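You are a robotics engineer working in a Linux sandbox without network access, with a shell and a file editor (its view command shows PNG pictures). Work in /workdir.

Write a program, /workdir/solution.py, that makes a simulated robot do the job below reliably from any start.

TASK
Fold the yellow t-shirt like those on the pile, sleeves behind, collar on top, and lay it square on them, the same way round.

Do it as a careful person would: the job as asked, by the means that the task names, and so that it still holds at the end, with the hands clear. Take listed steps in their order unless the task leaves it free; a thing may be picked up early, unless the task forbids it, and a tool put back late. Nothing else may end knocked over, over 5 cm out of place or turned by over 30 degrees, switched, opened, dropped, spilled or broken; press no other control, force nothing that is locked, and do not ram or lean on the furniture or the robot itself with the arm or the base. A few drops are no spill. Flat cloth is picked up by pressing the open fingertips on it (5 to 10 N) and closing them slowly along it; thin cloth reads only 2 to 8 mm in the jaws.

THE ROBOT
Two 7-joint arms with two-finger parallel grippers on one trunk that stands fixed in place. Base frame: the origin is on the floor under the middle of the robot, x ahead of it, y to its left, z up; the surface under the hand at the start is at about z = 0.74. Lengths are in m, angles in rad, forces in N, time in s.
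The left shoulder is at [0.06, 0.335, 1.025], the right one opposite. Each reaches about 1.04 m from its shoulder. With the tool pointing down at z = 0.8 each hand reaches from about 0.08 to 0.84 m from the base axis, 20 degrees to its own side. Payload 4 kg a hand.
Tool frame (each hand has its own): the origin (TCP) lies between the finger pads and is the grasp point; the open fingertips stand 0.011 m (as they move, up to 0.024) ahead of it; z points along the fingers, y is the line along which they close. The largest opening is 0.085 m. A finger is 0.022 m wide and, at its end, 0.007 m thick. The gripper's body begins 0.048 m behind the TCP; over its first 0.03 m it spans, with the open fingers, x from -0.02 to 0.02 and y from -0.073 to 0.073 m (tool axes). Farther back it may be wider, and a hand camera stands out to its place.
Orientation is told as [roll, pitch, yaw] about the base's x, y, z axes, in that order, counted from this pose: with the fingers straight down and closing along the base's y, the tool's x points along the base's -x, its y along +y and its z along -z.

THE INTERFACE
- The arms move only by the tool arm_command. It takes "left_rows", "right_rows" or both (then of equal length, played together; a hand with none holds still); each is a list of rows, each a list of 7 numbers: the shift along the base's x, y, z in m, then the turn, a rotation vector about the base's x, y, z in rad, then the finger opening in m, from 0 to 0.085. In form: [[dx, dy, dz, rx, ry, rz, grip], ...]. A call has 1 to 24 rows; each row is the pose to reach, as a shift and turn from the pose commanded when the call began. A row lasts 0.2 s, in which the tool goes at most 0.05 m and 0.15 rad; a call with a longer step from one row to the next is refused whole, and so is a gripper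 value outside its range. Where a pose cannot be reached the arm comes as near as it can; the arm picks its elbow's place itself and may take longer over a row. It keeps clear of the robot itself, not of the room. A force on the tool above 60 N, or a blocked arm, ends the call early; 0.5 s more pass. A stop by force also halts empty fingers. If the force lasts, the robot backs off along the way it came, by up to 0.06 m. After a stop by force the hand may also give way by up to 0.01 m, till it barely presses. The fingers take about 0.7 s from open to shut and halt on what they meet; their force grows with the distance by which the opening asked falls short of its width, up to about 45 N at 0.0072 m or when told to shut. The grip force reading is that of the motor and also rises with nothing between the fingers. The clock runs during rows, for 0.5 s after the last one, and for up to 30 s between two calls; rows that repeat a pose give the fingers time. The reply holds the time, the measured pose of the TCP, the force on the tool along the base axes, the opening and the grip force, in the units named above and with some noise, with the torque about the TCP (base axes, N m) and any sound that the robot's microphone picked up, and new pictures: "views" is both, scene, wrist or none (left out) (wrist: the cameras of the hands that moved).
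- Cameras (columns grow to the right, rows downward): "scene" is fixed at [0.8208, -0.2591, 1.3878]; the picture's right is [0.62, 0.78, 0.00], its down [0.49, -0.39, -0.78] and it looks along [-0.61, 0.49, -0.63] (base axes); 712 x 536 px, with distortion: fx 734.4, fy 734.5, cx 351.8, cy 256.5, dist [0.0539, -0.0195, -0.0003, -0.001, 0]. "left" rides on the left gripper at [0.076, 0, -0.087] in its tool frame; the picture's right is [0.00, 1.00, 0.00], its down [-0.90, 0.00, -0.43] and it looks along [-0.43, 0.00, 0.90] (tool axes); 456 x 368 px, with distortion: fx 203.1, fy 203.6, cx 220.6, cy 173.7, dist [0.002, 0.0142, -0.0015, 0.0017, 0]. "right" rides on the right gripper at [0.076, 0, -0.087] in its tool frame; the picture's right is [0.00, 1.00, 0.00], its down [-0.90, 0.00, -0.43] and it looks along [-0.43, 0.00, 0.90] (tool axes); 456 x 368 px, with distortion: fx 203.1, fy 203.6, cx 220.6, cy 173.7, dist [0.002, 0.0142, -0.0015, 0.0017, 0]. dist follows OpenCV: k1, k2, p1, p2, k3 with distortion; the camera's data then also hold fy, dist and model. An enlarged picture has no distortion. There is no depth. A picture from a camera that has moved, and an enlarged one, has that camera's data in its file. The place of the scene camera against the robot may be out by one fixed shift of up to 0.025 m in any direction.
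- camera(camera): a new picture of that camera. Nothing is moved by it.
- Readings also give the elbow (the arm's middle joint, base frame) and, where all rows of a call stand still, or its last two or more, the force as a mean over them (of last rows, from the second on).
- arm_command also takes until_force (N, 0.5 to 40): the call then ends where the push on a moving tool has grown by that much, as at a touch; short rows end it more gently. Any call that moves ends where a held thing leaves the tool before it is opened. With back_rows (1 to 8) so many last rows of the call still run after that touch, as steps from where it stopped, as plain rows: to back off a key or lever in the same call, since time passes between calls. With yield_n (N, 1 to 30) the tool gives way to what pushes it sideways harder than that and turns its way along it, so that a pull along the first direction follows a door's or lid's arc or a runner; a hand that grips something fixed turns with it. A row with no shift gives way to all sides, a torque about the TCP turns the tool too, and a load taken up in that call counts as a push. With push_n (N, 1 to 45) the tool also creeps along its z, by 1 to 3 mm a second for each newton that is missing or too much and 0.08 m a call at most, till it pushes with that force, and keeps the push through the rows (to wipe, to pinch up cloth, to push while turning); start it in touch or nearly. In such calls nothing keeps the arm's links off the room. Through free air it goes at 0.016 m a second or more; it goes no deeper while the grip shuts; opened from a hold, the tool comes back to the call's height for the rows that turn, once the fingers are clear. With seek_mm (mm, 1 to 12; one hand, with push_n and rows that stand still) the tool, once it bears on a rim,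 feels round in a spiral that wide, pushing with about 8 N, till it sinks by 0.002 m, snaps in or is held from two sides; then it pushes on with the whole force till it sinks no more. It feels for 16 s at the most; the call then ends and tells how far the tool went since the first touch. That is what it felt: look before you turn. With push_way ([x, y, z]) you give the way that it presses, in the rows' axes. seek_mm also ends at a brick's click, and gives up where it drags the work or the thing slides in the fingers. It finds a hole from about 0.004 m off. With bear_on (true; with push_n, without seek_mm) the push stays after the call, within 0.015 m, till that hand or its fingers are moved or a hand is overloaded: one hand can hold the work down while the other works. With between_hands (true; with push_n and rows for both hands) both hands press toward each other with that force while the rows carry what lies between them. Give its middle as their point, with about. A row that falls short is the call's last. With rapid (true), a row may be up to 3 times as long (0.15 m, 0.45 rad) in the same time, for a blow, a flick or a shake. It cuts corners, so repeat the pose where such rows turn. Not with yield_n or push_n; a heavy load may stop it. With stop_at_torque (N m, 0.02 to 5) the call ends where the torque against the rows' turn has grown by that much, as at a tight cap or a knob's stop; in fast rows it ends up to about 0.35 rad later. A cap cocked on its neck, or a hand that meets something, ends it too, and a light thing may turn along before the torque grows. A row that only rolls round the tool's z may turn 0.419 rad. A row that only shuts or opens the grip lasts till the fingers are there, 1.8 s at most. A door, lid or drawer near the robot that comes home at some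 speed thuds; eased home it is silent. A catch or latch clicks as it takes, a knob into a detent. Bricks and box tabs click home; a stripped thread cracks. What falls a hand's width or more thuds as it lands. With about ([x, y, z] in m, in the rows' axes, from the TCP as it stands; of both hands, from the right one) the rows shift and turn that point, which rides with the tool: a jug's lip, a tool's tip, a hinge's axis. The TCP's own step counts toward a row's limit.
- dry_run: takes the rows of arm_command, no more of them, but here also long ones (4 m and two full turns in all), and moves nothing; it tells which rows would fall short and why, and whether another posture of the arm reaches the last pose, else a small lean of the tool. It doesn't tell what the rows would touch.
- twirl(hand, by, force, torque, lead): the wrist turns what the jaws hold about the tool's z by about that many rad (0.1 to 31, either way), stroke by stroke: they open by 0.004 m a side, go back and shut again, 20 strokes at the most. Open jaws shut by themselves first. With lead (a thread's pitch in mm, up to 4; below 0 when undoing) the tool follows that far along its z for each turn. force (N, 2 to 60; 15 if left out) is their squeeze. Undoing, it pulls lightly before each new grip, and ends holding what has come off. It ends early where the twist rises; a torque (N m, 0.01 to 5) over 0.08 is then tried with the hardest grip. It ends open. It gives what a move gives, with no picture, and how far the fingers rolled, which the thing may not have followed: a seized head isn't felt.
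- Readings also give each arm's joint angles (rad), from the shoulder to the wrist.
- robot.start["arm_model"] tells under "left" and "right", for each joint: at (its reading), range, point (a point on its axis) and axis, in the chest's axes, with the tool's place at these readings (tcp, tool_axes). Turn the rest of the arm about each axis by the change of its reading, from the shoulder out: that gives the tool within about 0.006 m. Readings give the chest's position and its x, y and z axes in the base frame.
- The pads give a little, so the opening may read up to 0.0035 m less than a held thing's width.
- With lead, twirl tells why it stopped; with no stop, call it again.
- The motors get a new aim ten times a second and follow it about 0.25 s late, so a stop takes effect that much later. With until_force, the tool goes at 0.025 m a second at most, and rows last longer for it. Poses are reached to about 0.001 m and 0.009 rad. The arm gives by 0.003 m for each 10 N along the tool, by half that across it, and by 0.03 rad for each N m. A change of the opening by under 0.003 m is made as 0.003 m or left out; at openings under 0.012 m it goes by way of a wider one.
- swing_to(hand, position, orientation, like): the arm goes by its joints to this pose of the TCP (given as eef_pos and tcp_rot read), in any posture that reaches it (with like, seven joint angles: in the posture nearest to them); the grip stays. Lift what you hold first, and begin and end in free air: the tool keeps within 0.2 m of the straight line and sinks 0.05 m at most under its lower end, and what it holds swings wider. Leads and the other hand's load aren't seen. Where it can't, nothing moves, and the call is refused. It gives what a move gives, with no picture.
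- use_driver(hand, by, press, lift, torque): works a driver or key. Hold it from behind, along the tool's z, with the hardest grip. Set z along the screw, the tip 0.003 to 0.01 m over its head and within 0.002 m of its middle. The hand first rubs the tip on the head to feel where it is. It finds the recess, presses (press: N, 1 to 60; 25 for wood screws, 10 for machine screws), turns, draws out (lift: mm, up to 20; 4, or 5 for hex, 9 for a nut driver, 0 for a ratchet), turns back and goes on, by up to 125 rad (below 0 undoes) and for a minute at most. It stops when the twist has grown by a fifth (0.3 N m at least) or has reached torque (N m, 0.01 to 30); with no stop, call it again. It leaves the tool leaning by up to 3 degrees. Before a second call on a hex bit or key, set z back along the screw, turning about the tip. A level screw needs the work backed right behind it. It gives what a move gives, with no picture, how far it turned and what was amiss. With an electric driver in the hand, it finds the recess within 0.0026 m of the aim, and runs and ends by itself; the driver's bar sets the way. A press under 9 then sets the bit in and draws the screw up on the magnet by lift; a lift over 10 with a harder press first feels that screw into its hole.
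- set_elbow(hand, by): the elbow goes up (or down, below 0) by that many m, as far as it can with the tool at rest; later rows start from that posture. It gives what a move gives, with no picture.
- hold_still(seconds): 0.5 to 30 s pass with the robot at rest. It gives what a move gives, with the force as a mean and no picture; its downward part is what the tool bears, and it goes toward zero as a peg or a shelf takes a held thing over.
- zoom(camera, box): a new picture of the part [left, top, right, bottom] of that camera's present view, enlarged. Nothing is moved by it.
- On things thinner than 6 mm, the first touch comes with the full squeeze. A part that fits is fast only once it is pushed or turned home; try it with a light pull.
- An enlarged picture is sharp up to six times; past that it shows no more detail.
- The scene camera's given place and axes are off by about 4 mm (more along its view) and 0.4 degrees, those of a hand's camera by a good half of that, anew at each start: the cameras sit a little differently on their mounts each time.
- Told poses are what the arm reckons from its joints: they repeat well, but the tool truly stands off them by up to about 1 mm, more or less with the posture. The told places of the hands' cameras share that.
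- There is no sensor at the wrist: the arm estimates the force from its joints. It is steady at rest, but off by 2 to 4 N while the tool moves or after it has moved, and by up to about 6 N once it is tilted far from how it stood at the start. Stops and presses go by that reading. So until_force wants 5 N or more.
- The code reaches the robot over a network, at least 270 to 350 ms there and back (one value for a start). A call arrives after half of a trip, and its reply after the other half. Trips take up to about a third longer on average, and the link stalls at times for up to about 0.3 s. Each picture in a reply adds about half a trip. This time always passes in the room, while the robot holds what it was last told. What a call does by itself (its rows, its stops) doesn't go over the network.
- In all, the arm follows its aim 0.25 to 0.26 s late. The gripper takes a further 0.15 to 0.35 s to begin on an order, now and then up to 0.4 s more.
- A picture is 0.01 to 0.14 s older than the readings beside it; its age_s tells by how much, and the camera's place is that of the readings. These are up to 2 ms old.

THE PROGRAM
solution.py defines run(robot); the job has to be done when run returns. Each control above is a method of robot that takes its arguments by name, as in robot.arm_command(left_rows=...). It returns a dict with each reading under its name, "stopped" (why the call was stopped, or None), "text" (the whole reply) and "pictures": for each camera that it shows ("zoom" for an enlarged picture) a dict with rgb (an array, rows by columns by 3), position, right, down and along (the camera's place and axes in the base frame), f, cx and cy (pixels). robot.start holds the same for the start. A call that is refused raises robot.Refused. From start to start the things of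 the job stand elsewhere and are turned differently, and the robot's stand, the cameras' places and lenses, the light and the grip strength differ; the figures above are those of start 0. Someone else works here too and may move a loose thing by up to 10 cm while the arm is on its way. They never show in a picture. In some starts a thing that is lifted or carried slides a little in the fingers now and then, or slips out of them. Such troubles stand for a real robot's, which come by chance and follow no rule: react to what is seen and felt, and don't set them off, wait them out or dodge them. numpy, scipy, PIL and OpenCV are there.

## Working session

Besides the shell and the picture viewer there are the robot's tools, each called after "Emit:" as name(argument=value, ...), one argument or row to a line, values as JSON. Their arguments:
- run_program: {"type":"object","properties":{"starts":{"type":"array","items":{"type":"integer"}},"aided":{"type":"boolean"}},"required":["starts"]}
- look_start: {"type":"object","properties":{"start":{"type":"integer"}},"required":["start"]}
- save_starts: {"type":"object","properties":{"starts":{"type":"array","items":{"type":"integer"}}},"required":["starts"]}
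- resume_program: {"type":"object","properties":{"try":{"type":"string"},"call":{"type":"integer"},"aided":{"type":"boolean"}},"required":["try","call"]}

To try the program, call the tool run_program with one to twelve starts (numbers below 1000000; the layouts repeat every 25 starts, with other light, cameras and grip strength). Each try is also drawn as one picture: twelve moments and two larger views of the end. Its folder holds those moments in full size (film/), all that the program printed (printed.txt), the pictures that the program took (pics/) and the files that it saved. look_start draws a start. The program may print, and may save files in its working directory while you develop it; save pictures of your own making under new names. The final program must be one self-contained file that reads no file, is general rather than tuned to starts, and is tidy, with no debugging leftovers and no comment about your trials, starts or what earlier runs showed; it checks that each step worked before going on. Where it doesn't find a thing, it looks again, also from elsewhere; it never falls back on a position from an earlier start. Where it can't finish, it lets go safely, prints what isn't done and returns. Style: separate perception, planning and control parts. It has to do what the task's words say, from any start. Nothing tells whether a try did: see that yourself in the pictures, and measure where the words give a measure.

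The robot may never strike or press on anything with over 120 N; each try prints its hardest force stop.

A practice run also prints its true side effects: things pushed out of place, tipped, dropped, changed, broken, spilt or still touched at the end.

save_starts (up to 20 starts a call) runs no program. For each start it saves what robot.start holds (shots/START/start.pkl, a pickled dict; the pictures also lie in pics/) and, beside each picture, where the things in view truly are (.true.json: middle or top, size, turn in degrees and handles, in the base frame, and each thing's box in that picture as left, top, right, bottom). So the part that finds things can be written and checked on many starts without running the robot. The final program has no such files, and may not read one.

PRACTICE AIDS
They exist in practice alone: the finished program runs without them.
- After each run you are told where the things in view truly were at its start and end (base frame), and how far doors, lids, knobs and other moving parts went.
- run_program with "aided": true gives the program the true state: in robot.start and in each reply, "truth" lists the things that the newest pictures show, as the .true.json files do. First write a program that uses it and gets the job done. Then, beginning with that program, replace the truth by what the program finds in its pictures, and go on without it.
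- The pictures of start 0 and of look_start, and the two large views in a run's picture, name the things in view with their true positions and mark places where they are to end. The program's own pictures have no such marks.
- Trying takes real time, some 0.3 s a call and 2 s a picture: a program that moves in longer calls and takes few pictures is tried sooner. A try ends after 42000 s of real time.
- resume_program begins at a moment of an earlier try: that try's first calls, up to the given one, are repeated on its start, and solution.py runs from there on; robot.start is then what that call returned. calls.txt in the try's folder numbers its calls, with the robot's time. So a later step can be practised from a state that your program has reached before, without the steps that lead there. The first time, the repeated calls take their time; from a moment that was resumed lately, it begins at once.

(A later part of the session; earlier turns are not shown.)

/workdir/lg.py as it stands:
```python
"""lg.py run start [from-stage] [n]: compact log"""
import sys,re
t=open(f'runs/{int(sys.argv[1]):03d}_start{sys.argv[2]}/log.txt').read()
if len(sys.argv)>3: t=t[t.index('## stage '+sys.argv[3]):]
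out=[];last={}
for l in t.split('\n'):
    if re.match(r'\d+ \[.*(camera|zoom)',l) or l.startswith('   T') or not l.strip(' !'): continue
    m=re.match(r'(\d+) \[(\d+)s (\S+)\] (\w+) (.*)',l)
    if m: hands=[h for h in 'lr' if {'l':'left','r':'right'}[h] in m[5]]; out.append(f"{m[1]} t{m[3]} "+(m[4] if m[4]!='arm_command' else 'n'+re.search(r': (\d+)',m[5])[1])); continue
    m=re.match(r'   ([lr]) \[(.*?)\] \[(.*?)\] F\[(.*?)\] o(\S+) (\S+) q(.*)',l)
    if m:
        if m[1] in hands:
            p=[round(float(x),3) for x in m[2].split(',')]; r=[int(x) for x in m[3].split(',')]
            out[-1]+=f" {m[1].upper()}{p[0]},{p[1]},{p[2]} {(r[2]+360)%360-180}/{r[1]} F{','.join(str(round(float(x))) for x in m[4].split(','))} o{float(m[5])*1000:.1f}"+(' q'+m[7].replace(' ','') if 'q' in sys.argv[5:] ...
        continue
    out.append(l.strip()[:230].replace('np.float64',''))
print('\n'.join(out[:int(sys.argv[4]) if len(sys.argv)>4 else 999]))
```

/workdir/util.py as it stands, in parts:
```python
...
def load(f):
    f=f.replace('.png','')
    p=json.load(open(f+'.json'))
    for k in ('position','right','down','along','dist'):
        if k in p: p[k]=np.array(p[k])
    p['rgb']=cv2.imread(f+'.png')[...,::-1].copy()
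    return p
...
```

```bash
cd /workdir && python lg.py 28 1003 | grep -v "^!" | grep -n "##" | cut -c1-150 | grep -v "press\|grips\|cut 0\|hover\|moved 0" | head -70; echo; python lg.py 28 1023 strip2 60 | cut -c1-190
```

```text
3:## stage pile
5:## pile [2.776, 0.442, 0.605, 0.697] [0.488, -0.828] -10.0 0.222 0.201 0.908
8:## touch 0.041 -3.3
10:## table Table(front=0.2819999999999999, left=0.08599999999999997) Site(y=(-0.19400000000000006), near=0.3519999999999999, hem=(0.83))
11:## stage heap
24:## taut 0.212 2.903
27:## stage opened
30:## shirt 0.017 42.257 0.428 0.266 0.107 False
41:## taut 0.151 2.204
45:## stage spread
48:## shirt 0.01 -0.68 0.478 0.347 0.166 True
49:## collar 0.541 [-0.089, -0.008]
66:## stage side
69:## flanks [0.012, 0.005, 0.003, 0.002, 0.0, 0.001, 0.002, 0.003, 0.004, 0.002] 0.48 0.283
86:## stage strip
89:## flanks [0.011, 0.009, 0.004, 0.001, 0.002, 0.003, 0.003, 0.004, 0.003, 0.004] 0.481 0.209
90:## pat left [0.5, -0.154, 0.76, -48.023, 50.162, -55.756, 0.04]
94:## touch 0.013 2.8
96:## pat left [0.494, -0.245, 0.76, -53.187, 44.941, -60.044, 0.04]
99:## touch 0.013 2.7
101:## stage strip2
112:## empty left
119:## stage folded
122:## collar 2.111 [-0.054, -0.008]
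123:## packet 0.217 0.213 0.905 0.005 2.111 [0.054, -0.008]
124:## stage pile
126:## push [0.502, -0.955, 0.76, -101.0, -3.435, -17.669, 0.085] [-0.044, 0.275]
130:## stage pile
132:## push [0.588, -0.614, 0.758, -7.0, -5.955, 0.731, 0.085] [-0.038, 0.016]
136:## stage pile
146:## stage lifted
150:## stage laid
152:## laid [-0.001, 0.008] -4.0 0.021
153:## packet 0.225 0.216 0.909 0.007 2.564 [0.066, -0.003]
154:## pat right [0.397, -0.531, 0.816, -77.544, 7.765, -35.153, 0.04]
158:## touch -0.001 -0.2
160:## pat right [0.386, -0.614, 0.805, -88.905, 1.433, -74.986, 0.04]
163:## touch 0.012 2.2
165:## push [0.38, -0.423, 0.76, -94.0, -1.465, -20.949, 0.085] [0.078, -0.273]
169:## stage back
176:## push [0.335, -0.733, 0.76, -13.0, 20.462, -4.724, 0.085] [0.027, -0.018]
190:## stage back
197:## push [0.335, -0.731, 0.76, -14.0, 20.376, -5.08, 0.085] [0.028, -0.019]
215:## stage back
222:## push [0.334, -0.731, 0.76, -14.0, 20.376, -5.08, 0.085] [0.028, -0.019]
241:## stage back
248:## stage patted
255:## laid [-0.0, -0.0] -1.0 0.012
256:## packet 0.227 0.214 0.909 0.005 2.48 [0.065, -0.003]

## stage strip2
## unwind right [0.752, 1.133, -0.588, 2.028, 1.841, 1.81, -2.958]
89 t207.3 n9 R0.462,-0.066,0.966 34/30 F-2,1,1 o40.0
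90 t211.8 swing_to R0.466,-0.064,0.999 33/15 F-1,0,1 o40.0
91 t214.9 n7 L0.529,0.167,1.24 0/12 F2,-4,-2 o85.1 R0.529,-0.175,1.24 0/12 F-1,-1,0 o85.1
## cut 0
## stage hover
## grips [0.377, 0.065, 0.763, 89.596, 0.0, 0.0, 0.04] [0.381, -0.104, 0.763, -86.516, 0.0, -0.0, 0.04]
96 t221.9 n12 L0.377,0.063,0.863 89/0 F1,-2,0 o40.3 R0.381,-0.105,0.863 -87/0 F-2,-1,0 o40.3
## moved 0 1016
## moved 0 1000
99 t224.9 n5 L0.378,0.065,0.765 90/0 F3,-2,5 o40.3 R0.382,-0.104,0.766 -87/0 F-1,0,9 o40.9
## press {'left': 5.2, 'right': 8.3}
100 t226.7 n1 L0.38,0.065,0.767 90/0 F6,-2,7 o1.7 R0.383,-0.104,0.768 -86/0 F1,1,10 o2.8
101 t230.5 n14 L0.787,0.089,0.784 89/-5 F1,-1,0 o0.3 R0.797,-0.079,0.786 -86/-4 F-2,1,2 o2.5
102 t233.6 n21 L0.734,0.099,1.101 64/3 F2,-2,-2 o0.0 R0.743,-0.091,1.102 -62/4 F-2,-1,1 o2.5
! stopped in row 11 (left hand): the held thing left the tool; the commanded pose is now the measured one
103 t236.7 n11 R0.452,-0.119,0.81 17/0 F-1,-1,2 o2.5
104 t239.9 n8 L0.731,0.101,1.209 65/4 F0,-4,-3 o34.7 R0.452,-0.12,0.92 17/0 F-2,0,0 o35.6
## stage heap
105 t242.7 n9 L0.477,0.169,1.24 0/12 F2,-2,-2 o85.1 R0.477,-0.171,1.239 0/12 F-2,0,2 o85.1
## cut 102
110 t246.6 n3 L0.613,0.15,1.239 0/19 F1,-1,-3 o85.1 R0.614,-0.192,1.24 0/18 F-1,0,1 o85.1
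## cut 0
115 t252.3 n8 L0.417,0.419,1.17 0/12 F2,-2,-2 o85.1
## stage hover
## grips [0.439, -0.13, 0.764, 158.894, 11.195, -4.321, 0.045]
116 t257.9 n20 R0.439,-0.129,0.864 159/-12 F-2,-1,1 o44.0
118 t260.3 n5 R0.439,-0.13,0.766 159/-12 F0,1,6 o44.5
## press {'right': 4.6}
119 t262.1 n1 R0.439,-0.127,0.768 159/-12 F1,2,7 o5.3
120 t267.8 n24 R0.564,0.009,1.293 64/29 F-1,-1,0 o4.5
121 t270.5 n8 R0.637,0.094,1.341 -12/47 F-3,-1,-2 o4.5
122 t276.7 n9 R0.637,0.093,1.341 -12/47 F-1,-1,1 o4.5
123 t280.6 n15 R0.402,-0.22,0.79 0/0 F0,1,2 o4.5
124 t283.1 n8 R0.402,-0.219,0.9 0/0 F-2,0,1 o35.3
## stage heap
125 t286.5 n8 L0.477,0.172,1.24 0/12 F1,-2,-2 o85.1 R0.478,-0.171,1.24 0/12 F-1,0,1 o85.1
## cut 0
## stage hover
## grips [0.661, 0.074, 0.764, 53.13, -7.2, -9.6, 0.045] [0.375, -0.268, 0.764, -118.62, 5.748, 10.534, 0.045]
130 t294.0 n16 L0.66,0.073,0.894 53/-12 F2,-2,-1 o44.5 R0.375,-0.268,0.894 -119/-12 F0,0,1 o45.1
133 t297.6 n6 L0.659,0.074,0.764 53/-12 F2,-3,-1 o44.5 R0.386,-0.267,0.765 -119/-12 F0,0,3 o45.1
## press {'left': -0.6, 'right': 1.8}
134 t298.6 n1 L0.659,0.074,0.763 53/-12 F1,-3,2 o44.8 R0.386,-0.267,0.764 -119/-12 F-1,-1,6 o45.1
## press {'left': 2.8, 'right': 5.5}
135 t301.9 n1 L0.66,0.075,0.765 53/-12 F0,-2,4 o3.1 R0.386,-0.267,0.766 -119/-12 F-2,-1,11 o4.8
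136 t307.9 n21 L0.739,0.141,1.27 -9/41 F0,-3,-4 o2.8 R0.74,-0.143,1.269 8/41 F-1,0,1 o4.8
137 t313.9 n3 L0.739,0.255,1.275 -3/39 F1,-6,-3 o3.1 R0.739,-0.255,1.276 4/39 F-2,3,1 o4.8
! stopped in row 3 (left hand): the force on the tool changed by as much as was asked; the commanded pose now lies on the row's line, as far along as the tool got
## taut 0.254 4.393
138 t318.6 n15 L0.352,0.238,0.786 -11/0 F3,-3,0 o2.8 R0.353,-0.238,0.785 11/0 F-1,1,2 o4.8
139 t321.2 n8 L0.352,0.239,0.896 -11/0 F0,0,-1 o35.3 R0.352,-0.238,0.894 11/0 F-2,1,2 o34.7
## stage opened
140 t323.7 n8 L0.477,0.171,1.239 0/12 F0,-1,-1 o84.8 R0.478,-0.17,1.24 0/12 F-1,0,1 o85.1
## cut 0
## shirt 0.022 73.709 0.463 0.306 0.085 False
## stage hover
## grips [0.339, 0.249, 0.763, 48.883, 0.0, 0.0, 0.04] [0.553, 0.063, 0.763, 48.883, 0.0, 0.0, 0.04]
145 t330.0 n10 L0.339,0.248,0.864 49/0 F3,-1,-1 o40.0 R0.554,0.062,0.865 49/0 F-1,1,2 o40.0
```

```bash
cd /workdir && python lg.py 28 1003 back 34 q | cut -c1-250; python - <<'E'
import pickle,glob,numpy as np
# openings at the pinches, by order
for r in (23,24,27,28):
  for d in sorted(glob.glob(f'runs/{r:03d}_*')):
    calls=[c for c in pickle.load(open(d+'/calls.pkl','rb')) if c[0] in('arm_command',)]
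    out=[]
    for a,b,c in zip(calls,calls[1:],calls[2:]):
        hs=[h for h in('left','right') if a[2][h+'_opening']>.015 and h+'_rows' in b[1] and b[1][h+'_rows'][-1][6]==0]
        if hs: out.append('/'.join('%s%.1f>%.1f'%(h[0] if len(hs)==1 else '',1000*b[2][h+'_opening'],1000*c[2][h+'_opening']) for h in hs))
    print(d[5:].replace('_start',' '),'  '.join(out[:8]))
E
```

```text
## stage back
147 t339.8 n9 L0.415,0.351,1.17 0/12 F1,-1,0 o85.1 q[0.7,-0.1,0.7,1.6,0.1,1.4,-0.0] R0.448,-0.702,0.966 -78/19 F-1,0,-2 o85.1 q[-3.1,-1.0,-1.5,1.6,-1.1,1.3,0.2]
! right hand out of reach, approached as far as the arm can: row 3 (row 3: joint 1 at its end (1 is at the shoulder); short by 0.026 m and 0.122 rad)
148 t341.0 n7 L0.415,0.351,1.17 0/12 F1,-1,0 o85.1 q[0.7,-0.1,0.7,1.6,0.1,1.4,-0.0] R0.447,-0.702,0.967 -77/19 F0,0,-2 o85.1 q[-3.1,-1.0,-1.5,1.6,-1.0,1.3,0.2]
! right hand out of reach, approached as far as the arm can: row 1 (row 1: joint 1 at its end (1 is at the shoulder); short by 0.027 m and 0.122 rad)
149 t342.2 n7 L0.414,0.35,1.17 0/12 F0,0,0 o85.1 q[0.7,-0.1,0.7,1.6,0.1,1.4,-0.0] R0.448,-0.702,0.968 -77/19 F0,0,-1 o85.1 q[-3.1,-1.0,-1.6,1.6,-1.0,1.3,0.2]
! right hand out of reach, approached as far as the arm can: row 1 (row 1: joint 1 at its end (1 is at the shoulder); short by 0.027 m and 0.122 rad)
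150 t343.3 n7 L0.415,0.35,1.17 0/12 F0,0,-1 o85.1 q[0.7,-0.1,0.7,1.6,0.1,1.4,-0.0] R0.448,-0.702,0.969 -77/19 F-1,-1,-1 o85.1 q[-3.1,-0.9,-1.6,1.6,-1.0,1.3,0.2]
! right hand out of reach, approached as far as the arm can: row 1 (row 1: joint 1 at its end (1 is at the shoulder); short by 0.027 m and 0.122 rad)
151 t344.6 n7 L0.415,0.35,1.17 0/12 F0,0,-1 o85.1 q[0.7,-0.1,0.7,1.6,0.1,1.4,-0.0] R0.448,-0.702,0.971 -76/19 F1,0,-1 o85.1 q[-3.1,-0.9,-1.6,1.6,-1.0,1.3,0.2]
! right hand out of reach, approached as far as the arm can: row 1 (row 1: joint 1 at its end (1 is at the shoulder); short by 0.027 m and 0.122 rad)
152 t345.8 n7 L0.415,0.35,1.17 0/12 F0,0,-1 o85.1 q[0.7,-0.1,0.7,1.6,0.1,1.4,-0.0] R0.448,-0.702,0.971 -76/19 F0,0,-2 o85.1 q[-3.1,-0.9,-1.6,1.6,-1.0,1.2,0.2]
! right hand out of reach, approached as far as the arm can: row 1 (row 1: joint 1 at its end (1 is at the shoulder); short by 0.027 m and 0.122 rad)
## push [0.335, -0.733, 0.76, -13.0, 20.462, -4.724, 0.085] [0.027, -0.018]
155 t348.3 n8 R0.447,-0.703,0.972 -75/19 F0,-2,-1 o85.1 q[-3.1,-1.0,-1.5,1.6,-1.0,1.3,0.2]
! right hand out of reach, approached as far as the arm can: row 1 (row 1: joint 1 at its end (1 is at the shoulder); short by 0.017 m and 0.122 rad)
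156 t349.4 n8 R0.446,-0.702,0.972 -75/19 F0,-2,-1 o85.1 q[-3.1,-0.9,-1.5,1.6,-1.0,1.3,0.2]
! right hand out of reach, approached as far as the arm can: row 1 (row 1: joint 1 at its end (1 is at the shoulder); short by 0.017 m and 0.122 rad)
157 t350.6 n8 R0.446,-0.703,0.971 -74/19 F1,0,-3 o85.1 q[-3.1,-1.0,-1.5,1.6,-1.0,1.3,0.3]
! right hand out of reach, approached as far as the arm can: row 1 (row 1: joint 1 at its end (1 is at the shoulder); short by 0.017 m and 0.122 rad)
158 t351.7 n8 R0.445,-0.702,0.971 -74/19 F0,0,-2 o85.1 q[-3.1,-0.9,-1.6,1.6,-1.0,1.2,0.3]
! right hand out of reach, approached as far as the arm can: row 1 (row 1: joint 1 at its end (1 is at the shoulder); short by 0.017 m and 0.122 rad)
159 t352.9 n8 R0.445,-0.702,0.971 -73/19 F0,-1,0 o85.1 q[-3.1,-1.0,-1.5,1.6,-1.0,1.3,0.3]
! right hand out of reach, approached as far as the arm can: row 1 (row 1: joint 1 at its end (1 is at the shoulder); short by 0.017 m and 0.122 rad)
160 t354.0 n8 R0.444,-0.701,0.971 -73/19 F1,-2,0 o85.1 q[-3.1,-0.9,-1.6,1.6,-1.0,1.2,0.3]
! right hand out of reach, approached as far as the arm can: row 1 (row 1: joint 1 at its end (1 is at the shoulder); short by 0.017 m and 0.122 rad)
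161 t355.1 n15 R0.443,-0.702,0.97 -72/19 F0,1,-1 o85.1 q[-3.1,-0.9,-1.6,1.6,-1.0,1.2,0.3]
! right hand out of reach, approached as far as the arm can: row 1 (row 1: joint 1 at its end (1 is at the shoulder); short by 0.026 m and 0.122 rad)
162 t356.2 n15 R0.442,-0.702,0.968 -71/19 F1,0,-1 o85.1 q[-3.1,-0.9,-1.6,1.6,-1.0,1.2,0.3]
! right hand out of reach, approached as far as the arm can: row 1 (row 1: joint 1 at its end (1 is at the shoulder); short by 0.025 m and 0.122 rad)
163 t357.4 n15 R0.442,-0.702,0.967 -71/19 F0,0,0 o85.1 q[-3.1,-0.9,-1.6,1.6,-1.0,1.2,0.3]
! right hand out of reach, approached as far as the arm can: row 1 (row 1: joint 1 at its end (1 is at the shoulder); short by 0.025 m and 0.105 rad)
164 t358.5 n15 R0.441,-0.701,0.966 -70/19 F0,0,-1 o85.1 q[-3.1,-0.9,-1.6,1.6,-1.0,1.2,0.4]
! right hand out of reach, approached as far as the arm can: row 1 (row 1: joint 1 at its end (1 is at the shoulder); short by 0.025 m and 0.105 rad)
023 600 8.0>6.8/4.9>4.6  4.2>4.2/5.3>3.4  3.0>3.0/2.7>2.7  3.4>3.0/4.9>3.0  1.5>1.5/3.0>3.0
023 603 6.1>5.0/5.0>5.0  4.7>4.3/5.0>4.7  3.6>3.6/2.9>2.9  4.7>4.3/3.6>3.6  2.9>2.5/3.6>3.2  6.8>4.3/5.0>4.7
023 604 7.1>6.5/4.7>4.7  4.3>4.3/4.7>4.0  3.1>3.1/1.9>1.9  0.0>22.0/4.3>4.3  l1.9>1.9  0.0>40.3/1.9>1.9  l3.7>3.7  6.5>5.3/3.7>3.7
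023 605 7.2>6.8/3.2>3.2  4.3>4.0/3.6>3.6  2.9>2.9/3.2>2.9  l0.0>22.0  l2.2>2.2  2.2>2.2/2.5>2.5  8.3>7.9/4.3>4.3
023 606 8.0>6.9/4.8>4.4  4.8>4.4/3.7>3.7  3.2>3.2/3.2>2.8  3.7>3.7/3.9>3.9  2.1>1.6/3.7>3.2
023 608 7.3>5.9/5.9>4.9  3.8>3.8/4.9>4.6  4.6>4.6/1.8>1.8  4.9>2.1/4.9>4.6  2.4>2.4/3.2>2.8
023 610 9.1>8.3/5.2>4.7  5.7>4.7/3.6>3.6  3.6>3.1/2.9>2.3  2.3>2.3/4.7>4.7  2.9>2.9/3.6>3.6  9.1>8.3/5.7>5.2
023 614 6.8>5.2/4.8>4.8  5.2>4.4/4.4>4.0  4.4>4.4/2.7>2.0  4.8>2.4/4.8>4.8  2.7>2.4/2.4>2.4  6.4>5.2/6.4>4.4
023 617 7.3>6.3/4.0>3.6  3.3>3.3/3.6>3.3  4.0>4.0/2.6>2.3  2.0>2.0/3.3>3.3  2.0>2.0/2.6>2.3
023 621 7.6>6.8/4.4>4.4  5.2>4.4/3.6>3.6  4.0>4.0/2.0>2.0  3.2>2.0/4.4>4.4  2.4>2.4/2.4>2.4
023 623 7.5>6.8/4.4>4.0  3.2>3.2/4.8>4.4  4.0>3.6/1.6>1.6  2.9>2.9/4.4>4.4  1.6>1.6/2.9>2.3
023 624 7.5>6.8/4.4>4.4  5.1>4.8/5.1>4.4  3.7>3.7/2.4>2.4  3.1>2.7/3.1>3.1  2.0>2.0/3.7>3.1
024 700 7.8>6.7/4.8>4.4  3.3>3.3/4.4>4.4  3.0>3.0/3.7>3.7  2.2>2.2/3.7>3.7  4.1>4.1/2.2>2.2  1.9>1.9/3.7>1.9  4.1>4.1/7.0>5.9
024 703 6.4>5.9/5.3>4.8  3.5>3.5/4.8>4.4  3.3>3.3/4.8>4.0  2.0>2.0/3.5>2.0  2.0>2.0/3.5>3.5  2.0>1.5/6.4>5.5  4.4>4.0/6.8>6.4
024 704 8.1>6.7/4.3>4.3  3.5>3.2/4.1>4.1  3.2>3.2/4.1>4.1  2.4>2.4/1.6>1.6  0.0>21.9/4.1>4.1  l1.6>1.6  4.1>4.1/4.3>4.1  4.3>4.3/4.3>4.3
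024 705 8.4>7.3/3.2>2.7  4.3>4.1/5.1>4.1  2.7>2.4/3.2>2.7  3.5>3.5/4.9>4.9  2.4>2.4/3.5>3.5  3.2>3.2/3.2>2.7  6.5>5.9/4.3>4.3
024 706 8.9>7.6/5.3>4.8  4.0>4.0/3.6>3.6  2.4>2.4/2.9>2.9  4.8>4.3/5.3>4.8  1.9>1.9/3.2>3.2  1.9>1.6/4.0>3.6  8.9>7.6/7.6>7.6
024 708 6.3>5.3/5.9>4.9  3.8>3.8/3.5>3.5  3.2>3.2/3.2>3.2  3.5>3.5/3.5>3.5  3.2>2.8/2.4>2.4  3.5>3.2/3.2>2.8  3.8>3.8/4.9>4.6
024 710 8.0>7.1/4.4>4.1  4.1>4.1/4.8>2.4  3.6>3.6/3.2>3.2  0.0>22.4/4.4>4.4  l2.4>2.0  4.4>4.4/4.1>4.1  0.0>39.9/3.2>3.2  l4.8>4.1
024 714 6.7>5.5/7.3>6.5  4.7>4.7/3.5>3.5  2.5>2.5/2.7>2.7  4.5>3.5/4.7>4.5  4.5>4.0/4.5>4.0  3.5>3.5/4.7>4.0  4.7>4.5/6.5>5.3
024 717 8.8>7.2/5.6>5.2  4.8>4.4/3.6>3.6  2.4>2.4/3.2>2.8  4.4>2.4/1.6>1.6  4.8>4.8/4.0>2.4  3.2>2.8/4.0>4.0  3.6>3.6/7.2>6.4
024 721 7.7>6.6/4.9>4.9  3.2>3.2/4.9>4.6  3.8>3.8/2.4>2.4  3.5>3.5/3.2>3.2  3.8>3.5/4.6>4.6  3.2>2.8/3.5>3.2  6.6>3.8/5.9>4.9
024 723 8.4>7.3/5.1>4.9  5.1>4.9/4.1>3.5  5.7>4.9/4.3>3.2  2.7>1.6/4.3>4.3  1.9>1.6/3.2>3.2  1.9>1.6/3.5>3.5  4.1>3.2/6.5>4.9
024 724 8.0>7.2/5.1>4.7  4.4>4.4/4.7>4.4  4.4>4.0/3.2>3.2  4.0>4.0/3.2>3.2  4.7>4.7/4.0>3.6  5.5>5.1/6.5>4.4  7.6>7.2/6.1>5.1
027 901 8.4>7.3/4.8>4.4  3.5>3.5/4.4>4.0  3.3>3.3/3.3>3.3  2.4>2.4/3.3>3.3  2.4>2.4/3.5>3.5  7.7>7.7/7.7>5.5  6.8>6.4/4.4>1.5  3.3>3.3/4.0>3.5
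027 902 8.3>7.3/5.0>4.3  3.6>3.6/3.3>3.3  4.0>2.0/3.6>2.0  2.0>2.0/4.0>4.0  4.0>1.7/3.3>3.3  l0.0>85.1  5.9>5.3/7.3>6.9  2.3>2.3/2.6>2.3
027 904 8.5>7.5/5.3>4.7  3.5>3.5/4.5>4.5  2.0>2.0/3.5>3.5  3.2>2.7/3.2>3.2  2.5>2.0/4.0>3.5  8.5>8.0/8.0>7.5  2.7>2.5/3.2>2.7  4.0>4.5/8.0>7.3
027 905 7.0>6.6/3.5>3.5  5.1>4.3/3.9>3.9  3.9>3.9/3.1>3.1  1.6>1.6/4.7>4.7  3.9>3.9/2.3>2.3  7.4>7.4/6.2>6.2  2.7>2.7/4.3>2.7
027 907 8.2>6.6/4.7>4.3  5.1>4.3/4.7>4.7  3.9>3.5/3.9>3.9  4.7>4.3/3.9>3.9  3.1>2.7/3.9>3.5  7.0>6.6/7.4>7.0  3.5>3.1/3.5>3.1  3.1>3.1/4.3>3.9
027 912 8.5>7.5/6.0>4.7  4.0>4.0/6.5>4.0  3.2>3.2/4.0>3.5  2.5>2.5/4.5>4.5  2.0>2.0/6.5>4.0  6.7>6.5/8.5>7.5  7.3>7.3/0.0>32.0  r4.7>3.5
027 913 7.5>6.9/4.5>4.5  3.6>3.3/4.5>3.9  4.8>4.5/3.9>3.6  3.6>3.6/3.3>3.3  3.3>3.3/2.7>2.7  7.2>6.3/6.0>4.8
027 916 7.8>6.7/4.8>4.8  3.7>3.7/4.4>4.1  2.2>2.2/3.7>3.7  3.7>1.9/3.7>3.7  3.3>3.0/4.8>2.2  9.2>9.2/8.1>6.7
027 917 7.9>6.9/5.0>5.0  4.3>4.3/4.0>4.0  3.3>3.3/2.0>1.7  5.0>2.6/3.6>3.6
027 918 8.5>7.1/5.1>4.8  4.1>4.1/5.1>4.4  4.1>4.1/4.1>3.7  5.1>2.4/5.1>2.7  2.0>2.0/4.4>4.1  4.4>4.4/5.4>5.1
027 919 8.3>7.7/4.8>4.4  4.8>4.8/3.6>3.6  4.4>4.1/3.6>3.6  4.1>4.1/2.0>2.0  4.1>2.4/4.8>4.4  4.1>3.2/6.5>4.8  10.4>8.8/7.7>6.8
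027 922 8.0>7.0/5.1>4.8  4.5>3.8/4.8>4.5  3.5>3.5/4.5>1.9  2.9>2.9/4.8>4.8  3.2>3.2/3.5>3.2  8.3>8.0/8.0>7.0  3.2>3.2/8.0>3.5  3.5>3.5/4.8>5.1
028 1000 8.1>7.3/5.1>4.9  5.9>5.1/5.7>3.2  3.5>3.2/3.2>1.6  4.1>2.4/3.2>2.7  3.5>3.5/2.7>2.7  8.1>7.3/7.6>7.6
028 1003 7.3>4.0/4.8>4.8  3.3>3.3/3.3>3.3  2.4>2.4/2.0>2.0  4.0>3.5/4.0>3.5  0.0>40.5/2.9>2.9  l4.4>4.4  7.7>7.7/6.4>5.9
028 1006 8.0>7.1/4.8>4.8  5.3>4.4/4.8>4.4  2.0>2.0/2.4>2.4  4.4>2.4/5.3>4.8  3.2>3.2/3.2>3.2  6.8>6.5/6.0>4.8
028 1008 6.3>5.1/4.8>4.8  3.6>3.6/4.5>3.9  3.6>3.6/3.6>3.6  2.1>2.1/4.5>4.5  r0.0>85.2  3.6>3.3/4.5>3.6  6.0>4.5/7.5>7.2
028 1009 6.8>5.9/4.9>4.3  4.0>4.0/4.3>4.0  3.2>3.2/2.3>2.3  4.3>4.3/2.9>2.9  3.6>3.2/3.2>3.2  7.6>6.8/6.5>5.9
028 1010 8.4>7.6/4.8>4.4  3.6>3.6/4.0>4.0  3.2>3.2/4.4>4.0  1.6>1.6/4.4>4.4  2.0>2.0/3.2>3.2  6.0>4.0/6.0>4.4
028 1011 8.0>7.3/5.3>5.3  4.5>4.0/5.5>4.7  3.5>3.5/4.0>3.5  2.0>2.0/2.5>2.5  2.0>2.0/2.7>2.5  7.3>6.7/6.5>4.7
028 1014 6.0>5.2/7.6>4.8  4.8>4.0/5.6>4.4  4.8>4.4/1.6>1.6  4.0>4.0/3.6>3.6  5.2>2.0/3.6>3.2  4.4>4.4/6.8>6.8
028 1015 6.7>6.0/4.0>3.5  3.5>3.5/4.0>4.0  4.5>4.5/2.5>2.5  2.5>2.5/3.2>3.2  2.5>2.0/3.2>2.7  4.5>3.5/6.7>6.5
028 1020 8.2>7.1/6.8>6.1  4.1>3.7/6.8>4.8  4.1>4.1/4.1>2.0  4.8>2.4/5.1>4.8  3.7>3.1/6.1>5.4  8.2>7.5/8.2>7.5
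028 1021 7.6>6.8/6.0>4.4  3.6>3.6/3.2>3.2  2.4>2.4/2.4>2.4  2.4>2.4/3.2>2.8  2.0>2.0/4.0>2.0  4.8>4.4/6.0>4.8
028 1023 7.6>6.4/4.8>4.5  4.5>3.9/3.9>3.9  3.9>3.9/2.5>2.5  4.5>4.5/5.3>5.3  1.7>0.3/2.8>2.5  r5.3>4.5  3.1>2.8/4.8>4.8  3.9>3.6/3.6>3.1
```

```bash
cd /workdir && python lg.py 28 1003 laid 200 q | grep -v "^! .*out of reach" | sed 's/ L0.41[^R]*//' | cut -c1-150 | awk 'NR<20 || NR%8==0'; python - <<'E'
import pickle,glob,numpy as np
st=pickle.load(open('shots/0/start.pkl','rb'))
print([j['range'] for j in st['arm_model']['right']['joints']] if 'joints' in st['arm_model']['right'] else st['arm_model']['right'])
for r in (27,28):
  for d in sorted(glob.glob(f'runs/{r:03d}_*')):
    calls=[c for c in pickle.load(open(d+'/calls.pkl','rb')) if c[0] in('arm_command','swing_to')]
    Q={h:np.array([c[2][h+'_joint angles'] for c in calls]) for h in('left','right')}
    short=[(c[4],c[2]['text'].split('out of reach')[0].split('\n')[-1][:1]) for c in calls if 'out of reach' in c[2]['text']]
    from collections import Counter
    print(d[5:].replace('_start',' '),*[abs(Q[h]).max(0)[[0,2,4,6]].round(1) for h in Q],'swings',sum(c[0]=='swing_to' for c in calls),dict(Counter(short)))
E
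```

```text
## stage laid
134 t310.1 n18R0.325,-0.53,1.138 -16/24 F0,-1,-2 o85.1 q[-1.8,-0.3,-0.6,1.8,-0.5,1.3,0.9]
## laid [-0.001, 0.008] -4.0 0.021
## packet 0.225 0.216 0.909 0.007 2.564 [0.066, -0.003]
## pat right [0.397, -0.531, 0.816, -77.544, 7.765, -35.153, 0.04]
137 t312.8 n1
138 t315.7 n10 R0.397,-0.531,0.866 -77/36 F1,-1,0 o40.0 q[-2.4,-0.9,-1.7,2.3,-1.1,0.4,-0.0]
139 t318.6 n2 R0.398,-0.531,0.815 -78/36 F1,0,0 o40.0 q[-2.5,-0.9,-2.0,2.3,-1.5,0.2,0.3]
## touch -0.001 -0.2
140 t320.6 n4 R0.397,-0.531,0.916 -78/36 F1,0,-2 o40.0 q[-2.3,-0.9,-1.5,2.2,-0.9,0.6,-0.1]
## pat right [0.386, -0.614, 0.805, -88.905, 1.433, -74.986, 0.04]
141 t323.3 n8 R0.386,-0.614,0.854 -88/75 F1,-2,-1 o40.0 q[-2.3,-1.8,-1.7,2.2,-1.2,0.3,-0.6]
142 t326.2 n2 R0.387,-0.613,0.817 -89/74 F-2,-1,1 o40.0 q[-2.3,-1.8,-1.8,2.2,-1.2,0.4,-0.7]
! stopped in row 2 (right hand): the force on the tool changed by as much as was asked; the commanded pose now lies on the row's line, as far along as
## touch 0.012 2.2
143 t327.8 n3 R0.386,-0.615,0.905 -88/76 F0,-2,-4 o40.0 q[-2.3,-1.7,-1.6,2.2,-1.1,0.3,-0.5]
## push [0.38, -0.423, 0.76, -94.0, -1.465, -20.949, 0.085] [0.078, -0.273]
144 t330.1 n7 R0.383,-0.397,0.934 -94/21 F1,-1,-2 o85.1 q[-2.1,-1.0,-1.3,2.0,-0.8,1.2,-0.6]
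145 t335.7 n22 R0.458,-0.675,0.763 -94/21 F1,-2,-3 o85.1 q[-3.0,-1.4,-1.7,1.8,-1.4,1.1,-0.1]
149 t342.2 n7R0.448,-0.702,0.968 -77/19 F0,0,-1 o85.1 q[-3.1,-1.0,-1.6,1.6,-1.0,1.3,0.2]
158 t351.7 n8 R0.445,-0.702,0.971 -74/19 F0,0,-2 o85.1 q[-3.1,-0.9,-1.6,1.6,-1.0,1.2,0.3]
166 t360.8 n15 R0.435,-0.701,0.958 -67/19 F1,1,0 o85.1 q[-3.1,-0.9,-1.5,1.7,-1.1,1.2,0.5]
173 t369.6 n5R0.437,-0.701,1.101 -64/21 F-1,-1,-2 o85.1 q[-3.1,-0.7,-1.6,1.4,-0.8,1.4,0.3]
182 t378.8 n14 R0.414,-0.702,1.065 -52/21 F1,-1,0 o85.1 q[-3.1,-0.7,-1.6,1.6,-0.9,1.3,0.6]
190 t388.2 n2 R0.412,-0.7,1.147 -48/23 F0,0,-1 o85.1 q[-3.1,-0.6,-1.5,1.4,-0.8,1.4,0.6]
197 t396.2 n4R0.413,-0.7,1.156 -48/23 F0,-1,-4 o85.1 q[-3.1,-0.5,-1.6,1.4,-0.7,1.4,0.5]
206 t405.9 n5 R0.394,-0.701,1.112 -40/23 F0,-1,0 o85.1 q[-3.1,-0.5,-1.6,1.5,-0.8,1.3,0.8]
214 t415.6 n2 R0.392,-0.701,1.16 -35/24 F1,-1,-1 o85.1 q[-3.1,-0.5,-1.6,1.4,-0.7,1.4,0.8]
221 t423.5 n3R0.392,-0.698,1.19 -35/25 F0,0,-3 o85.1 q[-3.1,-0.4,-1.6,1.3,-0.7,1.4,0.8]
230 t432.6 n2R0.394,-0.701,1.191 -34/25 F0,-1,-1 o85.1 q[-3.1,-0.4,-1.6,1.3,-0.7,1.4,0.8]
238 t441.3 n4R0.407,-0.66,1.185 -18/19 F0,-1,-1 o85.1 q[-3.1,-0.5,-1.5,1.3,-0.7,1.6,1.0]
{'at': [0.00209, 0.56828, -0.69167, 1.25856, 0.35256, 1.43257, 2.48186], 'range': [[-3.05433, 3.05433], [-2.19911, 2.19911], [-3.05433, 3.05433], [0.03491, 2.53073], [-3.05433, 3.05433], [-2.04204, 2.04204], [-3.05433, 3.05433]], 'point': [[0.06, -0.33, -0.1284], [0.06, -0.3354, 0.0], [0.1733, -0.3415, 0.1773], [0.2831, -0.3364, 0.3568], [0.4426, -0.2046, 0.3307], [0.5253, -0.14, 0.3164], [0.5253, -0.1395, 0.1489]], 'axis': [[0.0, 0.0, 1.0], [-0.0022, 1.0, 0.0], [-0.5382, -0.0012, -0.8428], [-0.5392, 0.7691, 0.3433], [-0.7818, -0.6086, 0.1356], [-0.6142, 0.7892, 0.0012], [-0.0011, -0.0024, 1.0]], 'slides': [False, False, False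, False, False, False, False], 'tcp': [0.5255, -0.1391, 0.0069], 'tool_axes': [[-1.0, -0.0015, -0.0011], [-0.0015, 1.0, 0.0024], [0.0011, 0.0024, -1.0]]}
027 901 [1.2 1.2 2.7 2.7] [1.1 1.  0.5 2.5] swings 4 {}
027 902 [1.3 1.3 2.7 2.6] [1.2 1.1 0.6 2.7] swings 4 {}
027 904 [0.9 1.3 1.  2.8] [1.1 1.4 2.5 2.5] swings 3 {('hang', 'l'): 3}
027 905 [1.3 0.9 1.  2.6] [1.4 1.3 0.7 2.4] swings 2 {('hang', 'l'): 3}
027 907 [1.3 1.2 2.7 2.6] [1.7 1.6 0.9 2.6] swings 4 {}
027 912 [1.4 1.2 2.3 3.1] [1.3 1.5 2.5 2.5] swings 4 {('hang', 'l'): 3}
027 913 [1.2 1.1 2.  2.7] [1.7 1.7 2.5 3.1] swings 5 {('laid', 'r'): 2}
027 916 [1.1 1.3 2.7 2.4] [2.9 2.5 1.  2.5] swings 4 {}
027 917 [0.9 0.4 0.5 2.7] [0.9 0.5 0.4 2. ] swings 2 {}
027 918 [1.5 1.2 1.  2.1] [1.5 1.9 2.4 3.1] swings 2 {}
027 919 [1.3 2.1 2.3 2.5] [1.7 1.5 2.5 3.1] swings 4 {('lifted', 'l'): 1}
027 922 [1.6 1.6 2.  2.6] [0.9 1.4 2.5 3.1] swings 4 {('hang', 'l'): 2, ('hang', 'r'): 1}
028 1000 [1.7 1.  0.9 2.7] [3.1 2.7 2.5 3.1] swings 4 {}
028 1003 [1.6 0.7 0.4 2.2] [3.1 2.  1.5 2.4] swings 2 {('back', 'r'): 72, ('patted', 'r'): 12}
028 1006 [1.5 0.9 0.8 1.9] [1.6 1.8 2.5 3.1] swings 3 {}
028 1008 [1.7 0.5 0.5 2.1] [2.6 1.6 2.5 3.1] swings 2 {}
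028 1009 [1.6 1.5 2.4 2.3] [2.9 2.1 1.  2.6] swings 4 {}
028 1010 [1.6 1.4 2.5 2.3] [3.1 2.3 0.9 2.4] swings 4 {}
028 1011 [1.7 1.3 2.7 2.4] [2.9 2.4 1.  2.7] swings 4 {}
028 1014 [1.6 0.7 0.5 2.6] [1.5 1.4 2.5 3.1] swings 3 {}
028 1015 [1.6 1.2 2.7 2.4] [1.7 2.  1.9 3.1] swings 4 {('laid', 'r'): 2}
028 1020 [1.5 0.6 0.4 2.2] [1.6 2.  2.5 3.1] swings 4 {('laid', 'r'): 2}
028 1021 [1.6 0.7 0.6 2.7] [1.6 1.4 2.5 3.1] swings 3 {}
028 1023 [1.6 1.2 0.8 2.5] [1.  1.9 2.5 3.1] swings 5 {}
```

```bash
cd /workdir && ls runs | grep -E "^(003|004|012)"; head -5 runs/012*/calls.txt; sed -n '58,78p' runs/028_start1000/calls.txt | cut -c1-150; grep -n "^64 \|^63 \|^75 " runs/028_start1000/log.txt | cut -c1-100; tail -3 runs/028_start1000/log.txt | cut -c1-80; grep -h "^[0-9]* \[" runs/028_start1023/log.txt | tail -1;  grep -h "^[0-9]* \[" runs/028_start1023/log.txt | awk 'NR%20==0' | cut -c1-30; nproc
```

```text
003_start0
004_start0
012_start100
1 7.4 s swing_to
2 16.1 s swing_to
3 16.4 s camera
4 16.9 s camera
5 21.1 s arm_command
58 138.3 s arm_command
59 142.2 s arm_command
60 142.6 s camera
61 143.3 s camera
62 143.8 s zoom
63 144.4 s zoom
64 147.8 s arm_command
65 151.6 s arm_command
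66 154.7 s arm_command
67 155.1 s camera
68 155.7 s camera
69 157.8 s arm_command
70 163.6 s arm_command
71 165.9 s arm_command
72 167.3 s arm_command
73 172.2 s arm_command
74 175.2 s arm_command
75 179.1 s arm_command
76 179.5 s camera
77 180.1 s camera
78 180.6 s zoom
166:63 [3626s None] zoom {'camera': 'right', 'box': [30, 5, 290, 215]}
169:64 [3636s 147.8] arm_command {'left_rows': 7}
204:75 [4384s 179.1] arm_command {'left_rows': 11, 'right_rows': 11}
134 [7112s 313.1] arm_command {'left_rows': 2, 'right_rows': 2}
   l [0.4156, 0.4206, 1.1694] [0, 12, -180] F[-1.2, -0.6, 0.5] o0.0848 0.1 q[0.1
   r [0.4164, -0.4206, 1.1693] [0, 12, 180] F[-1.0, 0.0, 1.3] o0.0853 0.0 q[-0.7
281 [11399s 631.3] arm_command {'left_rows': 4, 'right_rows': 4}
20 [304s 46.2] arm_command {'l
40 [3019s 98.8] arm_command {'
60 [3826s 141.1] arm_command {
80 [4581s None] zoom {'camera'
100 [5012s 226.7] arm_command 
120 [5910s 267.8] arm_command 
140 [7485s 323.7] arm_command 
160 [7924s 363.9] arm_command 
180 [8699s 406.7] arm_command 
200 [9230s 449.2] arm_command 
220 [9760s 493.8] arm_command 
240 [9996s 536.9] arm_command 
260 [10359s 566.9] arm_command
280 [11396s 629.6] swing_to {'
2
```

```bash
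cd /workdir && python fv.py $(for s in 1003 1006 1008 1010 1011 1014 1020 1021; do echo -n "28:$s:r "; done) && python - <<'E'
import cv2
im=cv2.imread('/workdir/tmp/a.png'); cv2.imwrite('/workdir/tmp/a.png',cv2.resize(im,None,fx=.9,fy=.9,interpolation=cv2.INTER_AREA))
E
```

```text
(no output)
```

View /workdir/tmp/a.png

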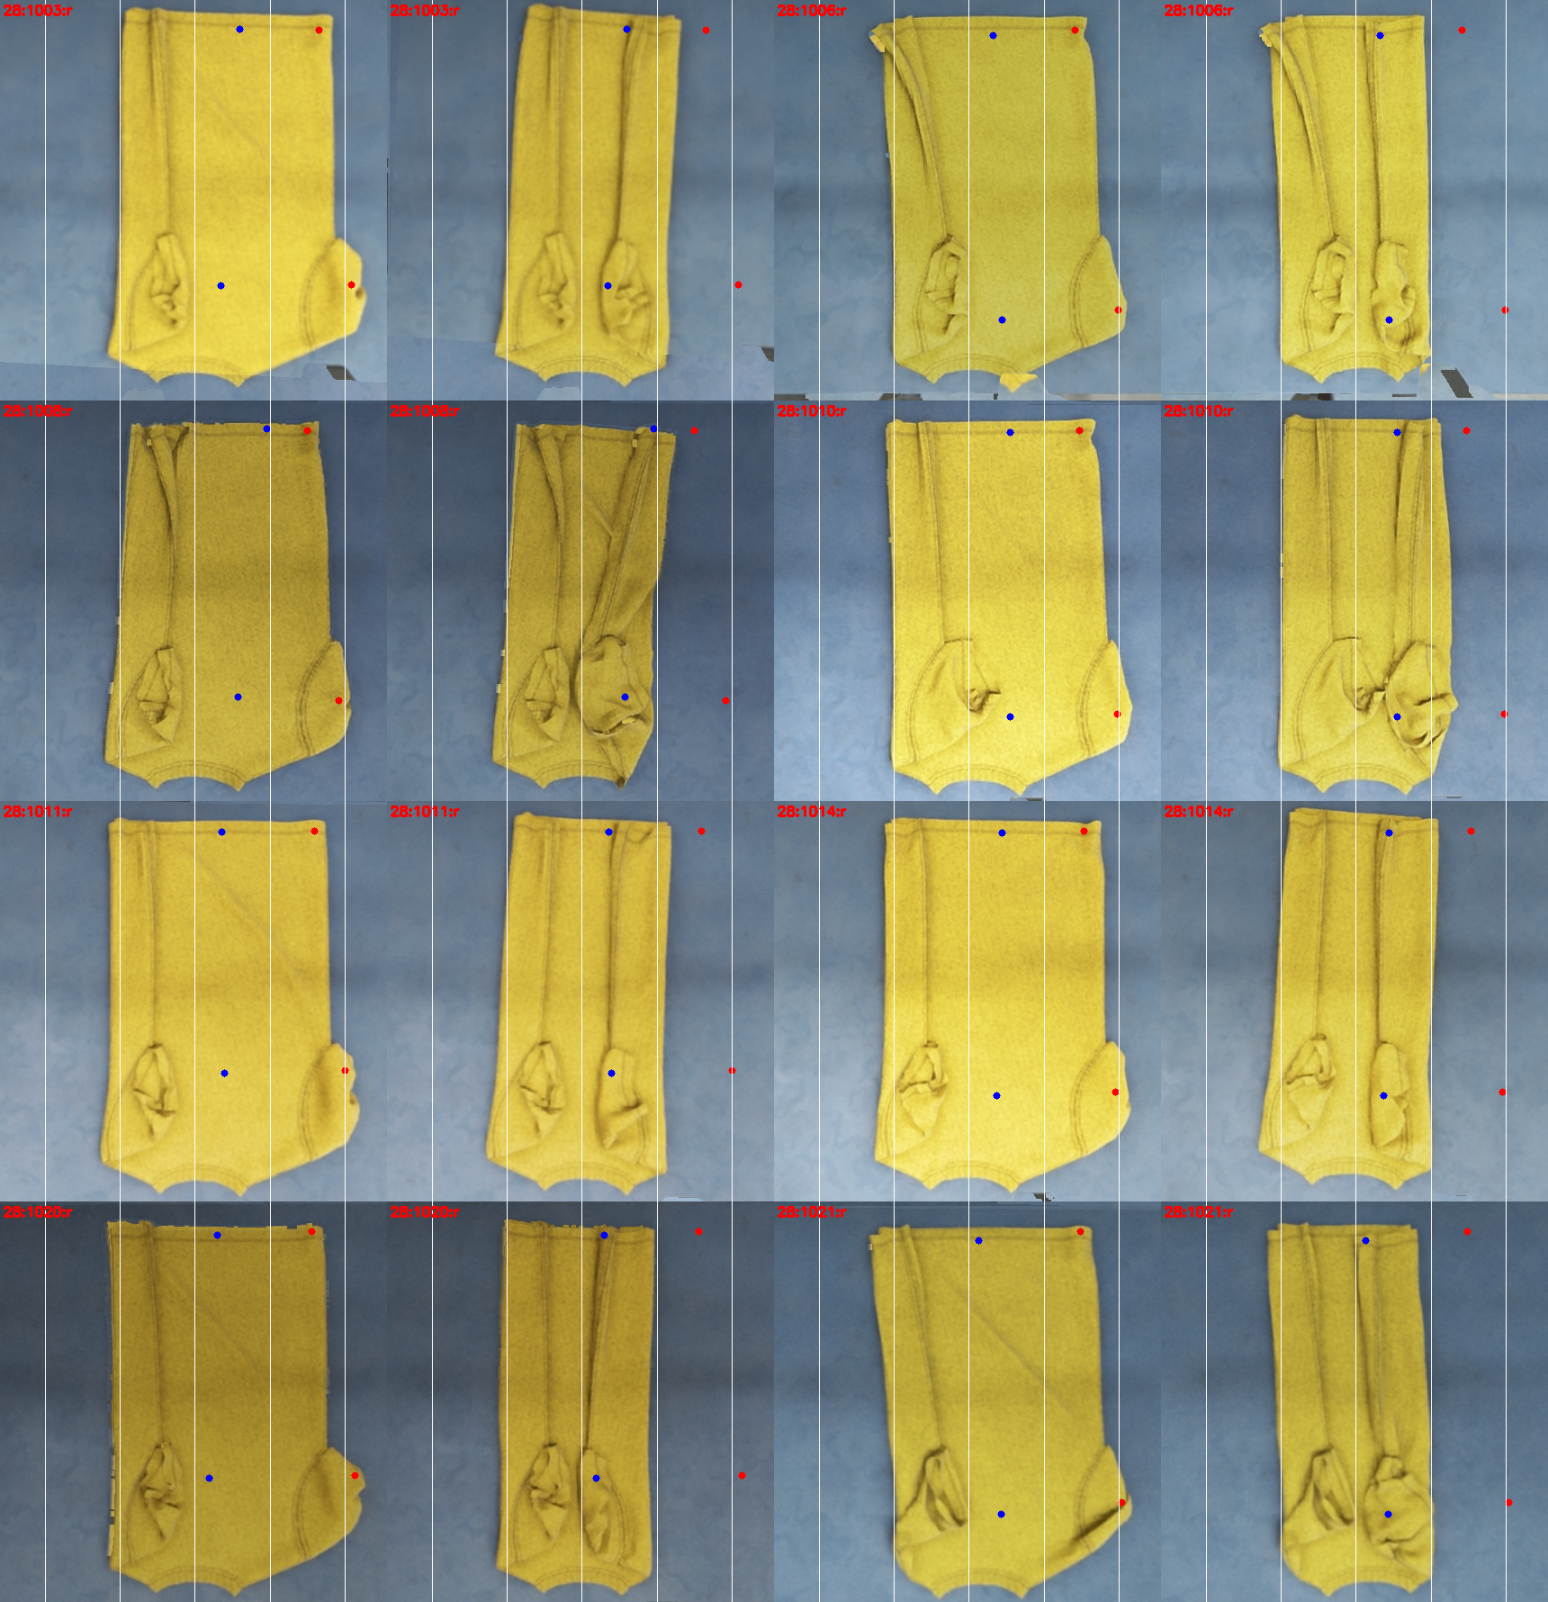

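```bash
cd /workdir && for d in 011 015 017; do echo == $d; grep -n -A26 "^def plan_side_fold\|^def side_fold" old/src_$d/c_plan.py | grep -n "rise\|share\|arc\|sin" | cut -c1-200; done; grep -n "arc\b\|def fold_side\|def arc" dev/e[5-8].py dev/job.py | head -20
```

```text
== 011
== 015
== 017
12:150-    for share, rise in ((0.08, 0.45), (0.28, 0.9), (0.5, 1.0), (0.72, 0.85), (0.92, 0.3), (1.0, 0.0)):
16:154-            tips = start + share * (end - start)
17:155-            path[-1][hand] = holding(hand, tips[:2], tips[2] + rise * max(distance(start, end) / 4, 0.02), grip[3], tilt_of(grip))
dev/e5.py:93:        A.move(*arc(grips, ends, height, 0.762), step=0.04)
dev/e5.py:96:    def fold_sides(self, shirt, both, bias):
dev/e5.py:125:        A.move(*arc(grips, ends, {hand: 0.15 for hand in HANDS}, 0.772))
dev/e7.py:104:        A.move(*arc(grips, ends, height, 0.762), step=0.04)
dev/e7.py:120:    def fold_sides(self, shirt, opening, release, seam):
dev/e8.py:104:        A.move(*arc(grips, spots, height, 0.762), step=0.04)
dev/e8.py:107:    def fold_sides(self, shirt, reach):
dev/job.py:104:        A.move(*arc(grips, ends, height, 0.762), step=0.04)
dev/job.py:120:    def fold_sides(self, shirt, opening, release, seam):
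```

```bash
cd /workdir && sed -n 85,96p dev/e5.py; sed -n 94,106p dev/e8.py; grep -n -B2 -A12 "def fold_side\|def plan_side\|def side_" old/src_015/c_plan.py old/src_015/e_job.py | grep -n "height\|/ 4\|rise" | cut -c1-220; for r in 013 015; do grep -n "height\|/ 4" runs/${r}_*/solution.py | grep -v "viewing\|def " | sort -u -t: -k3 | head -8 | cut -c1-220; done
```

```text
        grips, ends, height = {}, {}, {}
        for hand, (xy, turn, opening) in points.items():
            grips[hand] = pinching(hand, xy, TABLE_Z, turn, 0, opening)
            u, v = F.local(xy)
            v -= side * opening / 2 * abs(direction(grips[hand][3]) @ F.axis) * 0.5
            ends[hand] = holding(hand, F.point(u, side * 0.208 - v), 0.762, *grips[hand][3:5])
            height[hand] = 0.55 * max(side * v - 0.104, 0.03)
        self.take(grips, order)
        A.move(*arc(grips, ends, height, 0.762), step=0.04)
        A.let_go(list(points), -side * F.left * 0.015)

    def fold_sides(self, shirt, both, bias):
    def fold_over(self, F, side, points, order=None):
        A = self.arms
        grips, height, spots = {}, {}, {}
        for hand, (xy, tilt, opening, line) in points.items():
            grips[hand] = pinching(hand, xy, TABLE_Z, bearing(hand, xy), tilt, opening)
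            u, v = F.local(xy)
            v -= side * opening / 2 * abs(direction(grips[hand][3]) @ F.axis) * 0.5
            spots[hand] = F.point(u, side * 2 * line - v)
            height[hand] = 0.5 * max(side * v - line, 0.04)
        self.take(grips, order)
        A.move(*arc(grips, spots, height, 0.762), step=0.04)
        A.smooth_open(spots, 0.743, 0.06)

runs/013_start0/solution.py:621:            height[hand] = 0.5 * max(side * v - line, 0.04)
runs/013_start0/solution.py:564:            self.arms.move({hand: raised(hand, grips[hand], height) for hand in hands})
runs/013_start0/solution.py:326:            way[hand] = holding(hand, tips[:2], tips[2] + rise * height[hand], grip[3], tilt_of(grip))
runs/013_start0/solution.py:504:        """Set pinched cloth down on a surface at height z and open the fingers along it, which spreads the pinch."""
runs/013_start0/solution.py:479:        """Set the fingertips down at these poses and correct their height until each presses gently."""
runs/013_start0/solution.py:623:        A.move(*arc(grips, spots, height, 0.762), step=0.04)
runs/013_start0/solution.py:583:        for hand, picture in self.hover(grips, height=0.13).items():
runs/013_start0/solution.py:615:        grips, height, spots = {}, {}, {}
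runs/015_start200/solution.py:628:            height[hand] = 0.5 * max(side * v - line, 0.04)
runs/015_start200/solution.py:571:            self.arms.move({hand: raised(hand, grips[hand], height) for hand in hands})
runs/015_start200/solution.py:333:            way[hand] = holding(hand, tips[:2], tips[2] + rise * height[hand], grip[3], tilt_of(grip))
runs/015_start200/solution.py:511:        """Set pinched cloth down on a surface at height z and open the fingers along it, which spreads the pinch."""
runs/015_start200/solution.py:486:        """Set the fingertips down at these poses and correct their height until each presses gently."""
runs/015_start200/solution.py:630:        A.move(*arc(grips, spots, height, 0.762), step=0.04)
runs/015_start200/solution.py:590:        for hand, picture in self.hover(grips, height=0.13).items():
runs/015_start200/solution.py:622:        grips, height, spots = {}, {}, {}grep: old/src_015/e_job.py: No such file or directory
```

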